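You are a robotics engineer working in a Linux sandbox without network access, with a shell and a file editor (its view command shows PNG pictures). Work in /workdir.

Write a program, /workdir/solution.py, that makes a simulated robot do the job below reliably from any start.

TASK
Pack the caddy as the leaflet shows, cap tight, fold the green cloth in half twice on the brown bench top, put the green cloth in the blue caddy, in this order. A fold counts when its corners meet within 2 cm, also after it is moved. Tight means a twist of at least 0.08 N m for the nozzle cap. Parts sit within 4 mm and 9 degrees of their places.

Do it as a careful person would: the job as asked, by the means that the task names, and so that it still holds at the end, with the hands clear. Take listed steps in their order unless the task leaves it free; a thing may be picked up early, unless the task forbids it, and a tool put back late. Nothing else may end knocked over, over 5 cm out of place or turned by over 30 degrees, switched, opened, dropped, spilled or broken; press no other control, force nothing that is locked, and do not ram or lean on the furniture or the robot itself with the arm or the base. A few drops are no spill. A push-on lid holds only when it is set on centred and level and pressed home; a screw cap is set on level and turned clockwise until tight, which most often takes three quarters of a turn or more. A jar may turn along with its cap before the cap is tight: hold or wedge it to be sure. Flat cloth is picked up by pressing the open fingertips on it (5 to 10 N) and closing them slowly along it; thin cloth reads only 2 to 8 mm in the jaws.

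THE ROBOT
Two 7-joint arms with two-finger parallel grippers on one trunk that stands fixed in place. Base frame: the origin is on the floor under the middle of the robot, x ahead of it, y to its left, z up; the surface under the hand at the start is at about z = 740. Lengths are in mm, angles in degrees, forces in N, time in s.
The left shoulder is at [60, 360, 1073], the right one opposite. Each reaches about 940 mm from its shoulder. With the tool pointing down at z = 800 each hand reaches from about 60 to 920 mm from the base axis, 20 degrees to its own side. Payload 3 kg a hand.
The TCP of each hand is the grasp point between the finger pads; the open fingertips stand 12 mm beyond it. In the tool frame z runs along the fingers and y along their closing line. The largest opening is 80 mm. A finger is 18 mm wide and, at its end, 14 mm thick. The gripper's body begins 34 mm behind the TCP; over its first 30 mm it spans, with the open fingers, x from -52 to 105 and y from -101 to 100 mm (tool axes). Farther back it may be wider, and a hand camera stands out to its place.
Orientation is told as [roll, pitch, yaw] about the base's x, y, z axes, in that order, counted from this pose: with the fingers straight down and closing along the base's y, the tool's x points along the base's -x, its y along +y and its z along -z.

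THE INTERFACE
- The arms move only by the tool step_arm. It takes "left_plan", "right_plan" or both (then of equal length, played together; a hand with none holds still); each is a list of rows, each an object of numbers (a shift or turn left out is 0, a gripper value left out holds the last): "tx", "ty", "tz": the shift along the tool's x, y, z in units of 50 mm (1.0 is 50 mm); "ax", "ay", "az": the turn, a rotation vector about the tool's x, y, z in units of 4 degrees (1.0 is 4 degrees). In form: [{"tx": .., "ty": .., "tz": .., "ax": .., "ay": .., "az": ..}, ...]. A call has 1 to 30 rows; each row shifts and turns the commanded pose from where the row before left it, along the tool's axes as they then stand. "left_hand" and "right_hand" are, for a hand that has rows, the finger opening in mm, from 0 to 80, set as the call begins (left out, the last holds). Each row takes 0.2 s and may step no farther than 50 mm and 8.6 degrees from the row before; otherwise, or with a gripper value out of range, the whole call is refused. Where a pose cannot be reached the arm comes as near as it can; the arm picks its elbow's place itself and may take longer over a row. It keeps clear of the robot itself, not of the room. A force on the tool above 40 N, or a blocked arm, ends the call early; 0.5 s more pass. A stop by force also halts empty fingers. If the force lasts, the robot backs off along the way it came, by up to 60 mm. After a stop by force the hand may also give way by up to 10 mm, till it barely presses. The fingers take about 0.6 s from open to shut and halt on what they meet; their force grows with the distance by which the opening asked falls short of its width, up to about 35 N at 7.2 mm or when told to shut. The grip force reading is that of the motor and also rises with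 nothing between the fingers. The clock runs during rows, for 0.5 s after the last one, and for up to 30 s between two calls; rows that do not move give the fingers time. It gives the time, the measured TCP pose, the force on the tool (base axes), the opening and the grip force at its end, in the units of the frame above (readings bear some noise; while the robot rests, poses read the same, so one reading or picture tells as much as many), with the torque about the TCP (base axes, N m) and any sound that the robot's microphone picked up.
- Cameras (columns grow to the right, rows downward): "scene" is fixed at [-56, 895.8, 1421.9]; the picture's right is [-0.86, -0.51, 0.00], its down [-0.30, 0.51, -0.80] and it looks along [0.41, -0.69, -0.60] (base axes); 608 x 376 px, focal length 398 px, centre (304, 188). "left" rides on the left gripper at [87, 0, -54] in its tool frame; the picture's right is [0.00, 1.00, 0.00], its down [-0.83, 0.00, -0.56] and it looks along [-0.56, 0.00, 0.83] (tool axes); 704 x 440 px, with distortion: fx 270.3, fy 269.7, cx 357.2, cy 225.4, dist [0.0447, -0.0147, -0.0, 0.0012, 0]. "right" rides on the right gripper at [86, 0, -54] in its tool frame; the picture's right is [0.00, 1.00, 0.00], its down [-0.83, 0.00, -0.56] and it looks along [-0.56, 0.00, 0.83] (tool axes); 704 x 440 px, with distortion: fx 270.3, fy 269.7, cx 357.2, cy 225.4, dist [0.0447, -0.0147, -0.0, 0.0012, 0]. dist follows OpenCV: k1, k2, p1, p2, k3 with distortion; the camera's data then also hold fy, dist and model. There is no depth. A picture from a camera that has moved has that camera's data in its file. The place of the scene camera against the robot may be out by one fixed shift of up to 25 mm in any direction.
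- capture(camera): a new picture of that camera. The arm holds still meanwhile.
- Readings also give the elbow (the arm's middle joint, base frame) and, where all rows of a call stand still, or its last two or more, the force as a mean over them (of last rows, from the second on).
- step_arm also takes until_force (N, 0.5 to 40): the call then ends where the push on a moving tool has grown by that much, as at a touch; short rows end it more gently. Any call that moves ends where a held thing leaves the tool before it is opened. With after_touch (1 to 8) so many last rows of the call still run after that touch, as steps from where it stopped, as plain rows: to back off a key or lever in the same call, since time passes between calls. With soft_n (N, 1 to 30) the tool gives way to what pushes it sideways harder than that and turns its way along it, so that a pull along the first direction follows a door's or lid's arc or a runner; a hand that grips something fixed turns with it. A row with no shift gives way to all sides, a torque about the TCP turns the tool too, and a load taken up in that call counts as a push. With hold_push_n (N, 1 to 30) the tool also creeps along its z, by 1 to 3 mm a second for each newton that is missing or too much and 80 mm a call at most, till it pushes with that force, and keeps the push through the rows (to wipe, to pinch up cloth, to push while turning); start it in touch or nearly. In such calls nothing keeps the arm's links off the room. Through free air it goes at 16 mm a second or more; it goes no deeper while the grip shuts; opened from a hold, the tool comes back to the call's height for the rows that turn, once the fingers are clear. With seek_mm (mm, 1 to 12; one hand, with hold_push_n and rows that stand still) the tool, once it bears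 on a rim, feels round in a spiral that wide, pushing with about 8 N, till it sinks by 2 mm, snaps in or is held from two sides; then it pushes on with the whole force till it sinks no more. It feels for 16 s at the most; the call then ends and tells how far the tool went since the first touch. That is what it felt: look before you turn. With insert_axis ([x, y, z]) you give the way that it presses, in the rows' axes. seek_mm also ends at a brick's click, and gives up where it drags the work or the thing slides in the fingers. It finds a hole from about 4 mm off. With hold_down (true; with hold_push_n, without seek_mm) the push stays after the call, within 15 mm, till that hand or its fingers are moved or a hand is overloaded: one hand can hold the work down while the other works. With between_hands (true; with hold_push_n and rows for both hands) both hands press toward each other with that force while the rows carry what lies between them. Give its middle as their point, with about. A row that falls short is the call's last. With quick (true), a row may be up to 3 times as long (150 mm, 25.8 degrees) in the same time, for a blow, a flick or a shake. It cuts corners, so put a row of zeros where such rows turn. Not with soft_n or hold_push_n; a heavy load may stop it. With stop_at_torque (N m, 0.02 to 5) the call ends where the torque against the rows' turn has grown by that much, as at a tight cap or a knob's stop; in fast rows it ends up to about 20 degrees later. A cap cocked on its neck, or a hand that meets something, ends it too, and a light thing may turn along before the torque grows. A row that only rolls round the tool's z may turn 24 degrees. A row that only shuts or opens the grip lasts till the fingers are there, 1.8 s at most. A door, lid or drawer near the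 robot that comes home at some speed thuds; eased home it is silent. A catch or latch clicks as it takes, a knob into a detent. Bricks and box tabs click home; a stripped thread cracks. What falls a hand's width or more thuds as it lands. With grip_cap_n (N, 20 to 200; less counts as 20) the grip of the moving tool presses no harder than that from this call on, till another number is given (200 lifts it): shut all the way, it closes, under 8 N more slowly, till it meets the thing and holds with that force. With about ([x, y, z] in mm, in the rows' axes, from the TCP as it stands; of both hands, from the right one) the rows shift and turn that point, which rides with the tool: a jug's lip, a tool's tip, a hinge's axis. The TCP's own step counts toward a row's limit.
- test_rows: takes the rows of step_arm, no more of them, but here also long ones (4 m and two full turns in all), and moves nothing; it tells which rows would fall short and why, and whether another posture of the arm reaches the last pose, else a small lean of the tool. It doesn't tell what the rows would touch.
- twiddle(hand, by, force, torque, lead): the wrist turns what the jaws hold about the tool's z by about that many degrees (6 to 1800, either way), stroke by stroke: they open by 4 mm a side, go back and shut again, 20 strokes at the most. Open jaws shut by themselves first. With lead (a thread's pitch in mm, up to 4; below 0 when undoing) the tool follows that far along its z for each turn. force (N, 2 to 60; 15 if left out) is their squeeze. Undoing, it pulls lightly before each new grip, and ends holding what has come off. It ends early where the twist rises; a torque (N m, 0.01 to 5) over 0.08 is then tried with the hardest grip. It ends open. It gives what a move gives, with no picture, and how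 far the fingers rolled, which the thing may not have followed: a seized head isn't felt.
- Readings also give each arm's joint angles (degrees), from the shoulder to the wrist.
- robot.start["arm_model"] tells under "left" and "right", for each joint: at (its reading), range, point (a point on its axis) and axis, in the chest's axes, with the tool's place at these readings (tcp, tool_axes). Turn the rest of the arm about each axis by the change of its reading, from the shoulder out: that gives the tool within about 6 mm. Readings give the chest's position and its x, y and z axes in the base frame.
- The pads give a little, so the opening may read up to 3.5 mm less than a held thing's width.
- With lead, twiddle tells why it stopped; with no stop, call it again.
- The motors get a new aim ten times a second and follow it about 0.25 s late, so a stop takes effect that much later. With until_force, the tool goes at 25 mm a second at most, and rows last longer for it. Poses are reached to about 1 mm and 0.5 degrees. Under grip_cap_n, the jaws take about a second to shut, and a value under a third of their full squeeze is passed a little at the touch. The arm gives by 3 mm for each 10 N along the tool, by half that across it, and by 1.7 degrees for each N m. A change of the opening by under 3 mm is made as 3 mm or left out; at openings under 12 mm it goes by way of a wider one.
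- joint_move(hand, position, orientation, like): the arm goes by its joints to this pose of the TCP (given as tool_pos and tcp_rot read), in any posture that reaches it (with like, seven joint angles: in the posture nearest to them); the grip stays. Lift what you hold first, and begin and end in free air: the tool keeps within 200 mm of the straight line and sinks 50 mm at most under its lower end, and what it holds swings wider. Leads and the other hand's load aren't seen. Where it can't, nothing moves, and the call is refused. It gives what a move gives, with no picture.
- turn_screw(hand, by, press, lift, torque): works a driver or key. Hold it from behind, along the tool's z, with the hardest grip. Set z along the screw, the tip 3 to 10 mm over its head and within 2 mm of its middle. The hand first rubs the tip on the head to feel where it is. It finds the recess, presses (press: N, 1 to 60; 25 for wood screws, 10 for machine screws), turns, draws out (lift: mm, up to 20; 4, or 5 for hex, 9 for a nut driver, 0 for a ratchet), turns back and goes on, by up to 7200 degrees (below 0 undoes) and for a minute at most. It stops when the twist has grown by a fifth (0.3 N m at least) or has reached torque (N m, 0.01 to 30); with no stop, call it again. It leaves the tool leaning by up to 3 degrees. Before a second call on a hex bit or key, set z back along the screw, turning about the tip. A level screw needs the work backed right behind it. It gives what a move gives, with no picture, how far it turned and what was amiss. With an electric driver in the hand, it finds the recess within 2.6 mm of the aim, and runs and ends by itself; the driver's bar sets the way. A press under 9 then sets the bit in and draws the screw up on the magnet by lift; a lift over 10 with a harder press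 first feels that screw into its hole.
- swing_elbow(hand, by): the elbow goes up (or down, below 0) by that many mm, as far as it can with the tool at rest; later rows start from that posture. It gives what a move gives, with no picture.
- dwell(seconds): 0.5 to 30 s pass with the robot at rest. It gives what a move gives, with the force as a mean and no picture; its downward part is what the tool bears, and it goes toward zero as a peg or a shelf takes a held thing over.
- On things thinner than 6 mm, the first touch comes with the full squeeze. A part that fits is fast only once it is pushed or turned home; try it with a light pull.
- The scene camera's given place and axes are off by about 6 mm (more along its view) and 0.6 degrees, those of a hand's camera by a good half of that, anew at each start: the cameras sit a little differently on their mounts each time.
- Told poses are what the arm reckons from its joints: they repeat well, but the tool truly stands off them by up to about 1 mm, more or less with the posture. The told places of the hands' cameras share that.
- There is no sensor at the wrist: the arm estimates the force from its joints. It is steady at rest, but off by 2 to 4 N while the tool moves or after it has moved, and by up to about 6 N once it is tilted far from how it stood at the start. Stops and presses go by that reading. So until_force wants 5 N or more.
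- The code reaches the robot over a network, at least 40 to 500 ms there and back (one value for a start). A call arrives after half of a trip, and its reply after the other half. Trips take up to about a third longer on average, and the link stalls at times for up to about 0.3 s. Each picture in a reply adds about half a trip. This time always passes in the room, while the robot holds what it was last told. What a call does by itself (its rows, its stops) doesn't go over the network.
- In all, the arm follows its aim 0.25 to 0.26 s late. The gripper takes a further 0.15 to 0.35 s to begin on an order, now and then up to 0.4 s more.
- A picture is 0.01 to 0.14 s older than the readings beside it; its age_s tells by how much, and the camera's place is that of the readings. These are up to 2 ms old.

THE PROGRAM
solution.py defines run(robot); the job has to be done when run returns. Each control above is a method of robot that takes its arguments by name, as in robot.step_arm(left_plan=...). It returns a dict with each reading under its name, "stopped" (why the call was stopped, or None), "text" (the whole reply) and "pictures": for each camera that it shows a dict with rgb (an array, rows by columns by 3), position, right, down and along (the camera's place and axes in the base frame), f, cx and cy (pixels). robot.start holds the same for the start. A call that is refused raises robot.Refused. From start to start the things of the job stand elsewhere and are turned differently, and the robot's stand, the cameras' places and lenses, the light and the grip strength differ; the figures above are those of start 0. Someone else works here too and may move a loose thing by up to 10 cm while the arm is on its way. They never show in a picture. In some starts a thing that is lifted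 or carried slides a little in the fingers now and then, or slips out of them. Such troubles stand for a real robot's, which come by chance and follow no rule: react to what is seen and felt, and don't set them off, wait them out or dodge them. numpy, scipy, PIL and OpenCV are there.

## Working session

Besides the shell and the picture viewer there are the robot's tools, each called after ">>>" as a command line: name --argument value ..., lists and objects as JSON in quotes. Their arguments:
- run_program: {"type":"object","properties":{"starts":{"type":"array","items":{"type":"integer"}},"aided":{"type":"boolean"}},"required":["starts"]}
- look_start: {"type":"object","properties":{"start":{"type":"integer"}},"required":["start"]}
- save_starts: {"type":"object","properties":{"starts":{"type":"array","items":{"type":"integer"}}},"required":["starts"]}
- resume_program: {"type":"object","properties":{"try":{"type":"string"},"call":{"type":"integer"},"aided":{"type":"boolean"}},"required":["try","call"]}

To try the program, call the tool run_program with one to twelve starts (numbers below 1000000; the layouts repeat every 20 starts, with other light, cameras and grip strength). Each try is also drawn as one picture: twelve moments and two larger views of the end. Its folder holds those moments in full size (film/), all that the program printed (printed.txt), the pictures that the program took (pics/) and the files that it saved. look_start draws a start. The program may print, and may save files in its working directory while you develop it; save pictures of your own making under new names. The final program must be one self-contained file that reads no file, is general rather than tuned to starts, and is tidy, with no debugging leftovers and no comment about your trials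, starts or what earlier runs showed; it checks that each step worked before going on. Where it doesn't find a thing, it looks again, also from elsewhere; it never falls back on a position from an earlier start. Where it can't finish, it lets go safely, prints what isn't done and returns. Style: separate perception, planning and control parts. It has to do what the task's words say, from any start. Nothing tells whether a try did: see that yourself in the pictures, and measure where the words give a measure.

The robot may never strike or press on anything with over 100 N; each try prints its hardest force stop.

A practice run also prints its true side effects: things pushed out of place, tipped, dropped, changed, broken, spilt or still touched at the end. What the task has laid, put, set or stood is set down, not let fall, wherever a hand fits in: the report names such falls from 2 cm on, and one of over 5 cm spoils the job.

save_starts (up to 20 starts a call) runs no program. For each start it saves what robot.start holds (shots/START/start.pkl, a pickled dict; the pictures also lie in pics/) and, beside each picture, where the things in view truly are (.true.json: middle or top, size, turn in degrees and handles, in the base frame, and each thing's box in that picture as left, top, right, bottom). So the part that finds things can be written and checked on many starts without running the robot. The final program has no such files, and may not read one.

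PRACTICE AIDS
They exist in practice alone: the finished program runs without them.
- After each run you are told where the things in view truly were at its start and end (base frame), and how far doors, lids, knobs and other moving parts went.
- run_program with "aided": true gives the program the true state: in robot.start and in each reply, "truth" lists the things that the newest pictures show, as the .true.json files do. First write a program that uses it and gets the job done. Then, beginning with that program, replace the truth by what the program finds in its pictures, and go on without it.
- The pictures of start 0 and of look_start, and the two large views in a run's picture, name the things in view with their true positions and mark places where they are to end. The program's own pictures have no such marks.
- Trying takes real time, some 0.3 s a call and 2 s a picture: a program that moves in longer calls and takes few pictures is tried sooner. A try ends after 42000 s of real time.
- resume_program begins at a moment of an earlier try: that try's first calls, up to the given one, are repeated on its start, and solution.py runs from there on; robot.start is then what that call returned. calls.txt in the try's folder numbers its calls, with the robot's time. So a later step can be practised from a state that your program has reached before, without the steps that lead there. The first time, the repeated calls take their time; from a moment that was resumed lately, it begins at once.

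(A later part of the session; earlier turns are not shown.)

```bash
cd /workdir; cat src/g_folding.py
```

```text
# ======================================================================================
# The job: the cloth
# ======================================================================================

CALIBRATION = (((-60, 200, 330), -60, (0, 30, 0)), ((100, 130, 330), -90, (30, 30, 0)))
KNOWN_POSE = (0.3, 0.3, 0.3, 0.02, 0.02, 0.05)
LANDING = {"right": vec(36, 7, 0), "left": vec(26, 7, 0)}  # a released hem falls forward and to the left by so much
HEM_REACH = 30  # so far beyond the edge reaches a drooping hem once the fingers have lifted it
WEAKEST_CLAMP = {"right": 0.55, "left": 1.05}  # what four layers read more than two, at the least

Stage = namedtuple("Stage", "end lengths overhang plan presses nudges")
FOLDING = Stage(-1, (403, 407), 29, ClothPlanner.second_fold, [(abs(x + 30) / 8, Pose(X * x)) for x in (-30, -70, 10)],
                [(abs(x + 100) / 4, Pose(X * x)) for x in (-100, -70, -30)])
PACKET_PRESSES = [(abs(x) / 3 + abs(y) / 6, Pose((x, y, 0), turn(UP, 90))) for x in (0, -20) for y in (0, 30, -30)]
STOWING = Stage(1, (208, 201), 33, ClothPlanner.stowing, PACKET_PRESSES, PACKET_PRESSES)


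class Folder:
    """Folds the cloth in half twice on the bench, and lays it in the caddy.

    The first fold is made by the middle line. Folded cloth cannot be pinched from above: it is slid
    a little over the bench's edge, and both hands clamp it there.
    """

    def __init__(self, body, scene):
        self.body, self.scene, self.bench = body, scene, None
        self.centre, self.ahead, self.folds, self.carried = None, X, 0, False
        self.edge_places, self.shunned, self.shoves, self.farther, self.two_layers = {}, [], 0, 0, 2.6

    def planner(self):
        states = {hand: (self.body.joints(hand), self.body.aim[hand]) for hand in HANDS}
        return ClothPlanner(self.body.arms, states, self.scene, self.bench)

    def prepare(self):
        """Finds how the left camera sits, and the bench's edges."""
        body, scene, caddy = self.body, self.scene, self.scene.poses["caddy"]
        body.park("right")
        body.grip(["left"], 80, rest=0)
        views = [body.look_from("left", caddy.p + eye, yaw, caddy.p + target) for eye, yaw, target in CALIBRATION]
        mount, seen, quality = calibrate(views, caddy, scene.bodies("caddy", "leaflet"), KNOWN_POSE)
        if quality < 0.45:
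            self.find_caddy()
            raise Trouble("the caddy is not where it was")
        body.mounts["left"] = mount
        spot = caddy.p + (-20, 440, 0)
        self.bench = TopView([body.look_from("left", spot + UP * 450, -90, spot)], BENCH).bench(seen)
        self.centre = flat(caddy.p) + (70, 390, 0)

    def find_caddy(self):
        """Looks whether the caddy still stands where it did, and follows it if not."""
        body, scene = self.body, self.scene
        spot = scene.poses["caddy"] @ COMPARTMENT
        view = body.look_from("right", spot + (-60, 0, 380), 0, spot)
        body.park("right")
        seen, quality = scene.refit("caddy", view)
        if quality < 0.5:
            seen, quality = find_caddy(view)
        if quality < 0.5:
            raise Trouble("the caddy is not to be seen")
        scene.shift_caddy(seen)

    def find_cloth(self):
        """Looks from above, and from elsewhere till the whole cloth is in the picture."""
        hand, other = HANDS if self.carried else reversed(HANDS)
        self.body.park(other)
        height, spot = (470, 400, 330)[self.folds], self.centre + UP * BENCH - X * 60 * (self.folds > 0)
        for yaw, rise in ((0 if self.carried else -90, 0), (-90, 60), (0, 60), (-45, 100)):
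            view = self.body.look_from(hand, spot - direction(yaw) * 35 + UP * min(height + rise, 520), yaw, spot)
            top = TopView([view], BENCH + 2 + self.folds)
            with contextlib.suppress(Trouble):
                outline, cut = top.cloth_outline(self.bench)
                cloth = Cloth(top, outline, self.ahead, self.bench)
                spot = cloth.centre + UP * BENCH
                if cut.sum() < 12:
                    self.centre, self.ahead = cloth.centre, cloth.ahead
                    return cloth
        raise Trouble("the cloth is not to be seen as a whole")

    def confirm(self, cloth, hand, place, slack=4):
        """Just before the hand meets the cloth at a place: it must lie as it did. Folded, it stands up more."""
        top = TopView([self.body.look(hand)], BENCH + 2 + self.folds)
        if not top.agrees(cloth.top, place, slack * (1 + self.folds), self.bench):
            raise Trouble("the cloth is not where it was")

    def begin(self, duets, what):
        """Takes both hands to the start of the best duet that the arms enter, and gives its ways."""
        for k, duet in enumerate(duets[:6]):
            try:
                for hand in reversed(HANDS):
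                    self.body.enter(hand, duet.routes[hand] if k == 0 else duet.routes[hand]._replace(by_rows=False))
                return {hand: route.way for hand, route in duet.routes.items()}
            except Trouble:
                self.body.park("right")
        raise Trouble(f"the arms find no way to {what}")

    def play(self, ways, first, last=None, **options):
        self.body.move({hand: way[first:last] for hand, way in ways.items()}, **options)

    def touch_down(self, hand):
        if not self.body.go(hand, self.body.aim[hand].at_height(BENCH + 6), length=1.5, until_force=5):
            raise Trouble("the fingers did not meet the bench")

    def empty_hands(self):
        return [hand for hand in HANDS if self.body.opening(hand) < 1]

    def check_hold(self):
        if self.empty_hands():
            raise Slipped("the cloth is not in both hands")

    def shove(self, cloth, swing, goal, presses):
        """Presses the open fingers on the cloth and slides it."""
        body, shoves = self.body, self.planner().shoves(cloth, swing, goal, presses)
        self.shoves += 1
        if not shoves:
            raise Trouble("the arms find no way to slide the cloth")
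        hand = shoves[0].hand
        shoves = [shove for shove in shoves if shove.hand == hand]
        body.park("left" if hand == "right" else "right")
        shove = shoves[body.enter_any(hand, [shove.route for shove in shoves])]
        way = shove.route.way
        body.go(hand, way[1], opening=78, length=35)
        self.confirm(cloth, hand, way[2].p)
        body.go(hand, way[2], length=25)
        self.touch_down(hand)
        press = body.aim[hand]
        self.centre, self.ahead = shove.after.p, shove.after.R[:, 0]
        body.go(hand, press, press, *(pose.at_height(press.p[2]) for pose in way[3:-1]), length=14, hold_push_n=6)
        body.withdraw(hand, aloft(body.aim[hand]))

    def fold_sheet(self, cloth):
        body, duets = self.body, self.planner().first_fold(cloth)
        if (not duets or duets[0].cost > 70) and self.shoves < 2:
            goal = vec(max(self.bench.near + 235, 480), self.scene.poses["caddy"].p[1] + 355, 0)
            toward = turn(UP, heading(goal - cloth.centre) - heading(cloth.ahead))
            return self.shove(cloth, 0, goal, [(abs(x - 60) / 8, Pose(R=toward) @ Pose(X * x)) for x in (60, 0, 110)])
        ways = self.begin(duets, "fold the cloth")
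        self.play(ways, 1, 2, opening=50, length=35)
        self.confirm(cloth, "left", ways["left"][2].p)
        self.play(ways, 2, 3, length=25)
        hands = HANDS
        for _ in range(3):
            for hand in hands:
                self.touch_down(hand)
            body.grip(hands, 0, rest=3, hold_push_n=8)
            hands = self.empty_hands()
            if not hands:
                break
            body.move({hand: [body.aim[hand] + UP * 12] for hand in hands})
            body.grip(hands, 60, rest=1)
        else:
            raise Trouble("the fingers did not pinch the cloth")
        self.play(ways, 3, 5, length=30, rest=2)
        self.check_hold()
        self.play(ways, 5, 9, length=20)
        body.grip(HANDS, 60, rest=1)
        self.play(ways, 9)
        self.ahead, self.centre = X, flat(sum(way[8].p for way in ways.values()) / 2) - Y * STRIP[1] / 2

    def untried(self, ends, distance):
        return all(abs(np.mean(ends) - y) > distance for y in self.shunned)

    def clamp_overhang(self, cloth, stage):
        """Clamps an end of the cloth with both hands and gives their ways; or, if it isn't ready, slides it there."""
        planner, end = self.planner(), stage.end
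        if cloth.overhang > 12:
            cloth.unroll(end, stage.lengths)
        right, left = (cloth.corners[end, -end * SIDE[hand]] for hand in HANDS)
        x = self.bench.near - stage.overhang - self.farther - 0.4 * (9 - slant_at("right", self.bench))
        misses, slack = x - vec(right[0], left[0]), 1 + np.clip(self.shoves - 1, 0, 3) / 4
        if abs(misses.mean()) < 4 * slack and np.abs(misses).max() < 7 * slack:
            duets = stage.plan(planner, [(right[1], left[1])]) if self.untried((right[1], left[1]), 8) else []
            if duets and (duets[0].cost < self.edge_places.get(end, duets[0]).cost + 15 or self.shoves > 2):
                return self.clamp(cloth, duets)
        if end not in self.edge_places:
            duets = stage.plan(planner, [ends for ends in planner.edge_places() if self.untried(ends, 18)], roughly=True)
            if not duets:
                raise Trouble("the arms find no place to take the cloth at the edge")
            self.edge_places[end] = duets[0]
        swing = wrap(heading(X * -end) - heading(cloth.ahead))
        goal = vec(x, np.mean(self.edge_places[end].label), 0) + turn(UP, swing) @ (cloth.centre - cloth.middle_of(end))
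        self.shove(cloth, swing, goal, stage.presses if norm(goal - cloth.centre) > 40 else stage.nudges)

    def clamp(self, cloth, duets):
        body, ways = self.body, self.begin(duets, "take the cloth at the edge")
        self.play(ways, 1, 2, opening=80, length=30)
        self.confirm(cloth, "right", ways["right"][3].p + X * 100, slack=11)
        try:
            self.play(ways, 2, 3, length=16)
            self.play(ways, 3, 4, length=20)
            body.grip(HANDS, 0, rest=3)
            self.check_layers()
        except Trouble as trouble:
            if not isinstance(trouble, Slipped):
                self.shunned.append(np.mean(duets[0].label))
                self.edge_places.clear()
            body.grip(HANDS, 80)
            body.move({hand: [way[2].at_height(body.aim[hand].p[2]), way[1]] for hand, way in ways.items()}, length=20)
            self.shoves = 1
            raise
        return ways

    def check_layers(self):
        thin = [hand for hand in HANDS if self.body.opening(hand) < self.two_layers + WEAKEST_CLAMP[hand]]
        if self.empty_hands() or (thin and self.folds == 2 and self.farther < 10):
            self.farther = min(self.farther + 6, 12)
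            raise Slipped("the fingers did not close on all layers of the cloth's end")

    def far_corners(self):
        """The strip's far corners, seen from the hands that hold its other end above it."""
        body = self.body
        fingers = [(finger_shape(round(body.opening(hand))), body.pose(hand)) for hand in HANDS]
        views = [body.look(hand).among([other]) for hand, other in zip(HANDS, reversed(fingers))]
        outline, cut = TopView(views, BENCH + 3).cloth_outline(self.bench)
        outline = outline[~cut & (outline[:, 0] > max(pose.p[0] for _, pose in fingers) + 15)]
        if len(outline) < 100:
            raise Trouble("the cloth's far end is not to be seen")
        return {hand: corner(outline, X, Y * SIDE[hand]) for hand in HANDS}

    def fold_strip(self, cloth):
        body, ways = self.body, self.clamp_overhang(cloth, FOLDING)
        if not ways:
            return
        self.two_layers = np.clip(np.mean([body.opening(hand) for hand in HANDS]), 2.3, 2.7)
        hems = {hand: way[3].p[0] - self.bench.near + HEM_REACH for hand, way in ways.items()}
        inset, span = np.diff([cloth.corners[-1, -1][1]] + [ways[hand][9].p[1] for hand in HANDS])
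        self.play(ways, 4, 9, length=22)
        self.check_hold()
        landing, onward = {hand: way[9] for hand, way in ways.items()}, X
        with contextlib.suppress(Trouble):
            far = self.far_corners()
            if norm(flat(far["right"] - landing["right"].p)) < 120:
                onward = direction(np.clip(heading(far["left"] - far["right"]) - 90, -8, 8))
                frame = Pose(far["right"], turn(UP, heading(onward)))
                landing = {hand: (frame @ Pose(vec(-hems[hand], inset + span * (hand == "left"), 0) - LANDING[hand], pose.R))
                           .at_height(pose.p[2]) for hand, pose in landing.items()}
        body.move({hand: [tipped(pose + (UP * 16 - onward * 12), onward, -8), pose] for hand, pose in landing.items()},
                  length=15, rest=1)
        body.grip(HANDS, 18, rest=1)
        body.move({hand: wipe_off(body.aim[hand], onward) for hand in HANDS}, length=15)
        self.ahead, self.centre = onward, flat(sum(pose.p for pose in landing.values()) / 2) - onward * 50

    def stow(self, cloth):
        if not self.shoves:
            self.find_caddy()
        body, ways = self.body, self.clamp_overhang(cloth, STOWING)
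        if not ways:
            return
        self.play(ways, 4, 9, length=24, rest=2)
        self.check_hold()
        self.play(ways, 9, 13, length=20, rest=1)
        body.grip(HANDS, 18, rest=1)
        self.centre, self.carried = flat(self.scene.poses["caddy"] @ COMPARTMENT), True
        self.play(ways, 13, length=15)

    def stowed(self):
        cloth = self.find_cloth()
        places = self.scene.poses["caddy"].inverse() @ list(cloth.corners.values()) - COMPARTMENT
        return cloth.measures(PACKET) and (np.abs(places[:, :2]) < (140, 127)).all()

    def step(self):
        """Looks how the cloth lies, and does the next thing that is needed."""
        if not self.bench:
            self.prepare()
        cloth = self.find_cloth()
        folds = [k for k, size in enumerate((SHEET, STRIP, PACKET)) if cloth.measures(size)]
        if not folds:
            raise Trouble("the cloth does not lie flat")
        if folds[0] != self.folds:
            self.folds, self.shunned, self.shoves, self.farther = folds[0], [], 0, 0
        (self.fold_sheet, self.fold_strip, self.stow)[self.folds](cloth)

    def recover(self):
        """Lets go of the cloth just above the bench, and takes the hands into free air."""
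        body = self.body
        holding = [hand for hand in HANDS if 1 < body.opening(hand) < 8 and body.aim[hand].p[2] > BENCH + 70]
        with contextlib.suppress(Trouble):
            if holding:
                body.move({hand: [body.aim[hand].at_height(BENCH + 70)] for hand in holding}, length=5, until_force=8)
        body.grip(HANDS, 60)
        for hand in HANDS:
            body.withdraw(hand, aloft(body.aim[hand]))

    def run(self):
        """True once the cloth shows folded twice in the caddy."""
        troubles = 0
        for _ in range(25):
            try:
                if self.carried:
                    return self.stowed()
                self.step()
            except Trouble as trouble:
                print("Cloth:", trouble)
                troubles += 1
                with contextlib.suppress(Trouble):
                    self.recover()
                if troubles > 6:
                    break
        return False
```

```bash
cd /workdir; cat src/d_two_hands.py; cat dev/x20.py dev/x22.py dev/xc.py dev/log.py
```

```text
SIDE = {"right": -1, "left": 1}
INSETS = (22, 14, 29)
CLAMP_LEAN = 70
FOLD_LEANS = {"right": (45, 57), "left": (45, 34, 25, 15)}
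STOW_LEANS = {"right": (30, 24, 18), "left": (35, 45, 50)}
FOLD_TIP = 28
STOW_TIPS = (28, 22, 16)
ARMS_APART = 135.0
GENTLE_REACH = 385.0  # nearer to its shoulder than this, an arm cannot press gently

Duet = namedtuple("Duet", "cost routes label")
Figure = namedtuple("Figure", "label options")
Shove = namedtuple("Shove", "cost hand route after")
Option = namedtuple("Option", "cost way")


def neighbours(bench):
    """Points round the room that things on the next bench may take up."""
    x, y, z = np.mgrid[70:600:14, 33:300:14, 0:150:14].reshape(3, -1)
    top = np.where(x < 260, 70, 140)
    shell = (z == top) | ((z < top) & ((y == 33) | (x == 70))) | ((z > 70) & (x == 266))
    return np.c_[x + bench.near, y + bench.left, z + BENCH][shell]


def hem_up(hand, lean):
    """Tool axes for holding an edge that runs along y from its end, with the wrist leaning outward."""
    return tool_axes(90 * SIDE[hand], -lean)


def lift_and_lay(pinch, end, swing):
    """From a pinch on the sheet's middle line: up till both halves hang, turned by the swing, and down toward +y."""
    half, R = SHEET[1] / 2 + 2, turn(UP, swing) @ pinch.R
    laying = ((-half - 20, half + 22, 0), (20 - half, half - 8, 0), (10 - half / 2, half / 2 + 8, 4), (-27, 47, 8),
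              (0, 25, 8), (0, 55, 8), (5, 135, 0))
    return ([aloft(pinch), pinch + UP * 80, pinch, pinch.at_height(BENCH + half + 25)]
            + [Pose(end + (0, y, BENCH + z), turn(X, -lean) @ R) for y, z, lean in laying])


def slant_at(hand, bench):
    """How far the wrist may stand toward the robot at the near edge: the nearer the edge, the less."""
    return 9 if hand == "left" else np.interp(bench.near, (245, 295, 345), (4, 7.5, 9))


def to_overhang(hand, bench, y, height):
    """Sideways onto cloth that hangs over the near edge, one finger above it and one below."""
    side, slant = SIDE[hand], slant_at(hand, bench)
    tool = Pose((bench.near - 36 + 2 * slant, y, BENCH + height),
                turn(UP, side * slant) @ turn(X, -side * CLAMP_LEAN) @ tool_axes(0))
    above = tool + (0, side * 66, 95)
    return [aloft(above), above, tool + Y * side * 62, tool]


def peel(hand, clamp, lean, steps):
    """From the clamp, steps (ahead, up, share of the turn that brings the hem up, share of a yaw that eases it).

    As the hands come upright they draw a little together, so that the hem is not stretched.
    """
    ease, inward = 30 * (hand == "right"), -SIDE[hand] * (CLAMP_LEAN - lean) / 12
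    return [Pose(clamp.p + (x, inward * share, z), turn(UP, ease * yaw) @ blend(clamp.R, hem_up(hand, lean), share))
            for x, z, share, yaw in steps]


def tipped(tool, onward, angle):
    """The tool turned so that the upright hem in it leans onward."""
    return Pose(tool.p, turn(np.cross(UP, onward), angle) @ tool.R)


def wipe_off(tool, onward):
    """With the fingers a little open: leaves the hem to fall forward, and goes up."""
    return [tool + (onward * ahead + UP * up) for ahead, up in ((40, 4), (40, 50), (0, 135))]


def fold_over(hand, clamp, lean, pull):
    """The strip's near end in an arc to its far end; at first the whole strip is drawn nearer by the pull."""
    steps = ((0, 82, 0, 0), (35, 88, 0.3, 0.7), (95, 110, 1, 1), (175, 160, 1, 0.8), (250, 85, 1, 0.3), (335, 43, 1, 0))
    *way, landing = (pose + X * -pull for pose in peel(hand, clamp, lean, steps))
    landing = tipped(landing, X, FOLD_TIP)
    return [*way, landing, *wipe_off(landing, X)]


def carry_over(hand, clamp, lean, tip, place):
    """The packet lifted till it hangs, and drawn in over the far wall of a place whose y = 0 stands for that of the base.

    The wall keeps it taut, so that the crease does not roll; the less the hem is bent at last, the less the layers slide.
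    """
    way = peel(hand, clamp, 45, ((0, 82, 0, 0), (35, 90, 0.3, 0.7), (100, 130, 1, 1), (160, 245, 1, 0.8)))
    y, onward = peel(hand, clamp, lean, [(0, 0, 1, 0)])[0].p[1], place.R @ -X
    steps = ((140, 250, 45), (152, 174, 45), (80, 125, 45), (15, 90, 35), (-55, 58, tip))
    way += [tipped(place @ Pose((x, y, z), hem_up(hand, lean)), onward, angle) for x, z, angle in steps]
    return way + wipe_off(way[-1], onward)


def shove_way(press, swing, goal, inside):
    """Fingers pressed on the cloth turn it by the swing, if need be farther inside the bench, and draw it to a goal."""
    stop = Pose(goal + X * np.clip(press.p[0] - goal[0], 0, inside)).at_height(press.p[2]).p
    overshoot = np.clip(swing / 30, -3, 3)
    way = [Pose(press.p + (stop - press.p) * share, turn(UP, (swing + overshoot) * share) @ press.R)
           for share in np.arange(1, 7) / 6]
    end = Pose(goal, turn(UP, swing) @ press.R).at_height(press.p[2])
    return [aloft(press), press + UP * 80, press + UP * 8, *way, end, aloft(end)]


class ClothPlanner:
    """Finds ways for one arm, or for both together, to work on the cloth."""

    def __init__(self, arms, states, scene, bench):
        self.arms, self.states, self.bench, self.caddy = arms, states, bench, scene.poses["caddy"]
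        self.obstacles = Obstacles(scene.clouds() + [neighbours(bench)], self.caddy)

    def routes(self, hand, options, opening):
        """For each option, the routes in which the hand and the arm keep off the obstacles."""
        found = self.arms[hand].routes([option.way for option in options], *self.states[hand])
        for option, routes in zip(options, found):
            poses = (pose for a, b in zip(option.way[1:], option.way[2:]) for pose in a.steps_to(b, 60, 30)) if routes else ()
            cost = option.cost + crowding(self.obstacles.least_gap(hand_shape(opening), poses))
            yield [route._replace(cost=route.cost + cost) for route in routes
                   if cost < np.inf and self.obstacles.arm_gap(route.bones) > 0]

    def duets(self, figures, opening):
        """The best pairs of routes, each from the options of one figure, in which the arms keep apart."""
        routes = {hand: self.routes(hand, [option for figure in figures for option in figure.options[hand]], opening)
                  for hand in HANDS}
        pairs, shape = [], hand_shape(opening)
        for figure in figures:
            rights, lefts = (by_cost(route for _ in figure.options[hand] for route in next(routes[hand]))[:24]
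                             for hand in HANDS)
            for right, left in itertools.product(rights, lefts):
                gap = norm(right.bones[:, :, None] - left.bones[:, None], axis=3).min()
                if gap > ARMS_APART:
                    cost = right.cost + left.cost + max(190 - gap, 0) / 2
                    pairs.append(Duet(cost, {"right": right, "left": left}, figure.label))

        @functools.lru_cache(None)
        def hands_apart(*ways):
            return min(shape.distance(a.inverse() @ b @ shape.points).min() for a, b in zip(*ways))

        duets = (duet._replace(cost=duet.cost + crowding(hands_apart(*(tuple(r.way) for r in duet.routes.values())) - 4))
                 for duet in by_cost(pairs))
        return by_cost(itertools.islice((duet for duet in duets if duet.cost < np.inf), 120))

    def first_fold(self, cloth):
        """Both hands pinch the sheet's long middle line; it ends along x, to the left of the free edges."""
        along, figures = unit(cloth.middle_of(1) - cloth.middle_of(-1)), []
        pinches = {hand: cloth.middle_of(SIDE[hand]) - along * SIDE[hand] * 20 + UP * (BENCH + 25) for hand in HANDS}
        span, swing = norm(pinches["left"] - pinches["right"]), -heading(along)
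        x = max(self.bench.near + 210, 480)
        for dx, dy in ((20 * (x < 500), 0), (0, 0), (20, 35)):
            crease = vec(x + dx, self.caddy.p[1] + 355 + dy, 0)
            figures.append(Figure(None, {hand: [
                Option(abs(tilt) / 8, lift_and_lay(Pose(pinches[hand], tool_axes(yaw - swing, tilt)),
                                                   crease + X * SIDE[hand] * span / 2, swing))
                for yaw in (0, 180) for tilt in (0, -15, 15, -28, 28)] for hand in HANDS}))
        return self.duets(figures, 50)

    def second_fold(self, ends, roughly=False):
        """For each pair of y at which the strip's near corners may lie."""
        figures = []
        for pair, pull in itertools.product(ends, (0, 35, 70)[:1 + 2 * (self.bench.near > 320)]):
            figures.append(Figure(pair, {hand: [
                Option(cost + abs(lean - 45) / 5 + pull / 40, way + fold_over(hand, way[-1], lean, pull))
                for cost, way in self.clamps(hand, y, 7, roughly) for lean in FOLD_LEANS[hand]]
                for hand, y in zip(HANDS, pair)}))
        return self.duets(figures, 18)

    def stowing(self, ends, roughly=False):
        """For each pair of y at which the packet's near corners may lie."""
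        figures = []
        for pair, shift in itertools.product(ends, (10, 5, 0, 15)[:1 if roughly else 4]):
            place = self.caddy @ Pose(COMPARTMENT + Y * (shift - np.mean(pair)))
            figures.append(Figure(pair, {hand: [
                Option(cost + k + shift / 6 + (STOW_TIPS[0] - tip) / 1.5, way + carry_over(hand, way[-1], lean, tip, place))
                for cost, way in self.clamps(hand, y, 9, roughly) for k, lean in enumerate(STOW_LEANS[hand])
                for tip in STOW_TIPS]
                for hand, y in zip(HANDS, pair)}))
        return self.duets(figures, 18)

    def clamps(self, hand, y, height, roughly):
        """Ways onto the overhang from its end at this y. Rough planning leaves the other insets to spare."""
        return [Option(abs(inset - INSETS[0]) / 1.2, to_overhang(hand, self.bench, y - SIDE[hand] * inset, height))
                for inset in INSETS[:1 if roughly else None]]

    def edge_places(self):
        """Pairs of y between which the folded cloth could hang over the near edge."""
        return [(left - PACKET[1] - 6, left) for left in np.arange(self.caddy.p[1] + 390, self.bench.left - 40, 10)]

    def shoves(self, cloth, swing, goal, presses):
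        """Routes, best first, in which one hand turns the cloth by the swing and takes its centre to the goal.

        presses: where the fingers may press, as (cost, pose) from the cloth's centre with x ahead.
        Where no arm can do it all at once, the routes do a part of it.
        """
        frame, inside = Pose(cloth.centre, turn(UP, heading(cloth.ahead))), 55 * (abs(swing) > 30)
        swings, found = [swing] + [swing - 360 * np.sign(swing)] * int(abs(swing) > 150), []
        beside = vec(max(frame.p[0], goal[0] + inside), goal[1], 0)
        parts = [(1, goal, 0), (1, beside, 20), (0.5, (frame.p + goal + X * inside) / 2, 35), (1, frame.p, 25),
                 (1, beside - Y * 70, 30), (0.5, frame.p, 45)]
        for share, end, penalty in [part for part in parts if inside or part[1] is goal or norm(part[1] - frame.p) > 40]:
            for (hand, arm), angle in itertools.product(self.arms.items(), np.multiply(swings, share)):
                after, options = Pose(end, turn(UP, angle) @ frame.R), []
                for (cost, spot), flip, tilt in itertools.product(presses, (0, 180), (0, -18, 18, -27, 27)):
                    press = frame @ spot @ Pose(UP * (BENCH + 16 + abs(tilt) / 9), tool_axes(flip, tilt))
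                    way = shove_way(press, angle, after @ spot.p, inside)
                    places = np.array([pose.p for pose in way])
                    if (norm(flat(places - arm.shoulder), axis=1).min() > GENTLE_REACH
                            and places[:, 0].min() > self.bench.near + 45):
                        options.append(Option(cost + penalty + abs(tilt) / 3, way))
                found += [Shove(route.cost, hand, route, after)
                          for routes in self.routes(hand, options, 78) for route in routes]
            if any(shove.cost < 28 for shove in found):
                break
        return by_cost(found)
def _run(robot):
    body,scene=Body(robot),Scene(); P=Packer(body,scene); body.park('left'); view,caddy=P.overview()
    views=[view]+[body.look_from(HAND,caddy.p+e,y,caddy.p+t) for e,y,t in SURVEY[:2]]
    body.mounts[HAND],scene.poses['caddy'],q=calibrate(views,caddy)
    for k in PARTS: scene.poses[k]=scene.seat(k)
    F=Folder(body,scene)
    rec=F.recover
    def stop():
        rec(); G['NT']=G.get('NT',0)+1
        if NT>=3: raise SystemExit
    F.recover=stop
    try: print('RESULT',F.run(),spr(own()))
    except SystemExit: print('gave up')
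# corner traces
def st(tag):
    o=own()
    if o is None or spr(o)>110: return
    if 'IDX' not in G: G['IDX']=np.argsort(o[:,2])
    i=IDX; log('ST',tag,'L1',o[i[0]].round().astype(int).tolist(),(o[i[1:]]-o[i[0]]).round().astype(int).tolist(),spr(o))
_move=Body.move
def move(s,*a,**k):
    try: return _move(s,*a,**k)
    finally:
        w=where().split('>')
        if not {'reach','enter','park'}&set(w): st('>'.join(w[-2:]))
Body.move=move

# ---------------- dev: cloth only
def own():
    t=[t for t in SPY.truth or [] if t['name']=='green cloth']
    return np.array(t[0]['own_corners']) if t else None
def spr(c): return round(norm(c[:,None]-c[None],axis=2).max(),1)
def show_cloth(c,F):
    o=own(); 
    if o is None: return 'size %s'%c.size
    e=[(p-o[norm(flat(o)-p,axis=1).argmin()])[:2].round().astype(int).tolist() for p in c.corners.values() if norm(flat(o)-p,axis=1).min()<30]
    s='size %s full %.2f centre %s head %.1f err %s own %s'%(c.size,c.fullness,c.centre[:2],heading(c.ahead),e,o.round().astype(int).tolist())
    if c.measures(STRIP): s+=' FOLD1 %s'%[(o[i]-o[j])[:2].round().astype(int).tolist() for i in range(4) for j in range(4) if norm(o[i]-o[j])<100 and o[i,2]>o[j,2]]
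    if c.measures(PACKET): i=np.argsort(o[:,2]); s+=' SPREAD %s %s'%(spr(o),(o[i]-o[i[0]])[1:].round().astype(int).tolist())
    return s
def sd(d,k): return 'NONE' if not d else 'c%.0f n%d %s '%(d[0].cost,len(d),np.round(d[0].label) if d[0].label else '')+' '.join('%s%.0f%s%s'%(h[0],r.cost,dd(r.way[k]),r.way[k].p.round().astype(int)) for h,r in d[0].routes.items())
trace(Folder,'find_cloth',show_cloth)
trace(Folder,'prepare',lambda r,F:'%s err %s'%(F.bench,np.array(F.bench)-F.scene.poses['caddy'].p[:2]-(-175,645)))
trace(Folder,'far_corners',lambda r,F:'%s own %s'%(r,own().round().astype(int).tolist()))
trace(Folder,'clamp',lambda r,F,c,d:'w %s own %s'%([F.body.opening(h) for h in HANDS],own().round().astype(int).tolist()))
trace(ClothPlanner,'first_fold',lambda r,*a,**k:sd(r,2)); trace(ClothPlanner,'second_fold',lambda r,*a,**k:sd(r,9)); trace(ClothPlanner,'stowing',lambda r,*a,**k:sd(r,12))
trace(ClothPlanner,'shoves',lambda s,*a:'NONE' if not s else 'c%.0f %s %s->%s to %s %.0f'%(s[0].cost,s[0].hand,dd(s[0].route.way[1]),dd(s[0].route.way[-1]),s[0].after.p.round(),heading(s[0].after.R[:,0])))
trace(Folder,'recover',None,lambda s:log('== RECOVER'))


# ---------------- dev: logging
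import os,re,time,pickle,builtins,traceback,sys
np.set_printoptions(precision=1,suppress=True,linewidth=220)
_log=open('log.txt','a',buffering=1); T0=time.time()
def log(*a): builtins.print(*a,file=_log)
def start_no():
    m=re.search(r'start(\d+)',os.getcwd()); return int(m.group(1)) if m else -1
def where(): return '>'.join(f.name for f in traceback.extract_stack() if f.filename==__file__ and f.name not in ('where','run','wrapped','call','move','go','__call__','<lambda>','traced','_run'))
def ps(T): return '%s/%s'%(np.round(T.p,1),np.round([heading(T.R[:,0]) if T.R[2,2]>.7 else heading(T.R[:,2]),np.degrees(np.arccos(np.clip(T.R[2,2],-1,1)))],1)) if T is not None else 'None'
class Spy:
    def __init__(s,r): s.r=r; s.start=dict(r.start); s.start.setdefault('arm_model',pickle.load(open('/workdir/shots/0/start.pkl','rb'))['arm_model']); s.Refused=r.Refused; s.n=0; s.k=0; s.last=r.start; s.truth=r.start.get('truth'); globals()['SPY']=s
    def __getattr__(s,name):
        def wrapped(**kw):
            try: r=getattr(s.r,name)(**kw)
            except s.r.Refused as e: log('   REFUSED',name,e); raise
            s.n+=1; s.truth=r.get('truth',s.truth)
            if name=='capture':
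                cam=kw['camera']; pic=dict(r['pictures'][cam]); pic['rgb']=cv2.imencode('.png',pic['rgb'])[1]
                pickle.dump(dict(pic=pic,cam=cam,where=where(),truth=s.truth,name=globals().get('NOW'),reading={k:v for k,v in s.last.items() if k not in('pictures','truth')},mount=[(m.p,m.R) for m in [BODY.mounts.get(cam,Pose())]][0],scene={k:(v.p,v.R) for k,v in SCENE.poses.items()}),open('v%03d.pkl'%s.k,'wb'))
                log('   #%d pic v%03d'%(s.n,s.k),where()); s.k+=1; return r
            s.last=r; hs=[h for h in HANDS if h+'_plan' in kw or kw.get('hand')==h]
            ex=[l for l in r['text'].split('\n') if l and not re.match(r'(left_|right_|time|chest|left joints|right joints|stops so far|stopped: None)',l)]
            log('   #%d %s t%.0f(%d)'%(s.n,name[:5],r['time'],time.time()-T0),where().split('>')[-1],{k:v for k,v in kw.items() if k in('until_force','hold_push_n','seek_mm')} or '',*['%s %s %s F%s w%s q%s'%(h[0],r[h+'_tool_pos'],r[h+'_tcp_rot'],r[h+'_ft_force'],r[h+'_grip_width'],np.round(r[h+'_joint angles']).astype(int).tolist()) for h in hs],ex or '')
            return r
        return wrapped
def trace(owner,name,show=None,before=None):
    f=owner[name] if isinstance(owner,dict) else getattr(owner,name)
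    def traced(*a,**k):
        if before: before(*a,**k)
        t=time.process_time()
        try: r=f(*a,**k)
        except Exception as e: log('!!',name,type(e).__name__,e); raise
        if show: log(name,show(r,*a,**k),'[%.1fs]'%(time.process_time()-t))
        return r
    if isinstance(owner,dict): owner[name]=traced
    else: setattr(owner,name,traced)
TN={'bottle':'square bottle','cap':'nozzle cap','brush':'round brush','pencil':'flat pencil','first pad':'clamp pad','second pad':'clamp pad','caddy':'blue caddy','leaflet':'leaflet'}
def tru(name,pose):
    if not SPY.truth or name not in TN or pose is None: return ''
    c=pose@(PARTS[name].middle if name in PARTS else UP*21); ts=[t for t in SPY.truth if t['name']==TN[name] and 'centre' in t]
    if not ts: return 'unseen'
    t=min(ts,key=lambda t:norm(c-t['centre'])); return 'err %s true %s yaw %s tilt %s'%(c-t['centre'],t['centre'],t['yaw'],t['tilt'])
dd=lambda T:'(%d,%d)'%(wrap(heading(T.R[:,1])-90),round(np.degrees(np.arctan2(-T.R[2,0],-T.R[2,2]))))
def show_plan(r,*a,**k): return 'NONE' if not r else 'n%d c%.0f w%.0f/%d %s %s rows %s'%(len(r),r[0].cost,r[0].grasp.width,r[0].pick.opening,dd(r[0].pick.tool),dd(r[0].place.tool),r[0].route.by_rows)
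G=globals()
trace(PartPlanner,'direct',show_plan); trace(PartPlanner,'aside',show_plan)
trace(Scene,'refit',lambda r,s,n,*a,**k:'%s %s q%.2f %s'%(n,ps(r[0]),r[1],tru(n,r[0])))
trace(G,'refine_grasp',lambda r,v,p,g,e:'d %s %s'%((r.pose.inverse()@g.pose).p,tru(NOW,v.tool@r.pose.inverse())))
trace(G,'calibrate',lambda r,*a:'%s %s %s q%.2f'%(r[0].p,np.round(rotation_vector(r[0].R),2).tolist(),ps(r[1]),r[2]))
trace(Packer,'take',None,lambda s,n,t:(G.update(NOW=n),log('== TAKE',n)))
trace(Finder,'enter',lambda r,s,n,p,q,least=0:'%s %s q%.2f %s'%(n,ps(p),q,tru(n,p) if n in PARTS else ''))
trace(Packer,'recover',None,lambda s,t:log('== RECOVER',t))
trace(Body,'__init__',None,lambda s,r:G.update(BODY=s)); trace(Scene,'__init__',None,lambda s:G.update(SCENE=s))
_run=run
def run(robot):
    try: _run(Spy(robot))
    except Exception: log(traceback.format_exc()); builtins.print('CRASH',traceback.format_exc()[-200:])
def restore(run,k,body,scene):
    d=pickle.load(open('/workdir/runs/%s/v%03d.pkl'%(run,k),'rb')); body.mounts[d['cam']]=Pose(*d['mount']); scene.poses.update({n:Pose(*v) for n,v in d['scene'].items()})
def truths(*names): log('TRUTH',[(t['name'],t.get('centre'),t.get('yaw'),t.get('tilt')) for t in SPY.truth or [] if any(n in t['name'] for n in names)])
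```

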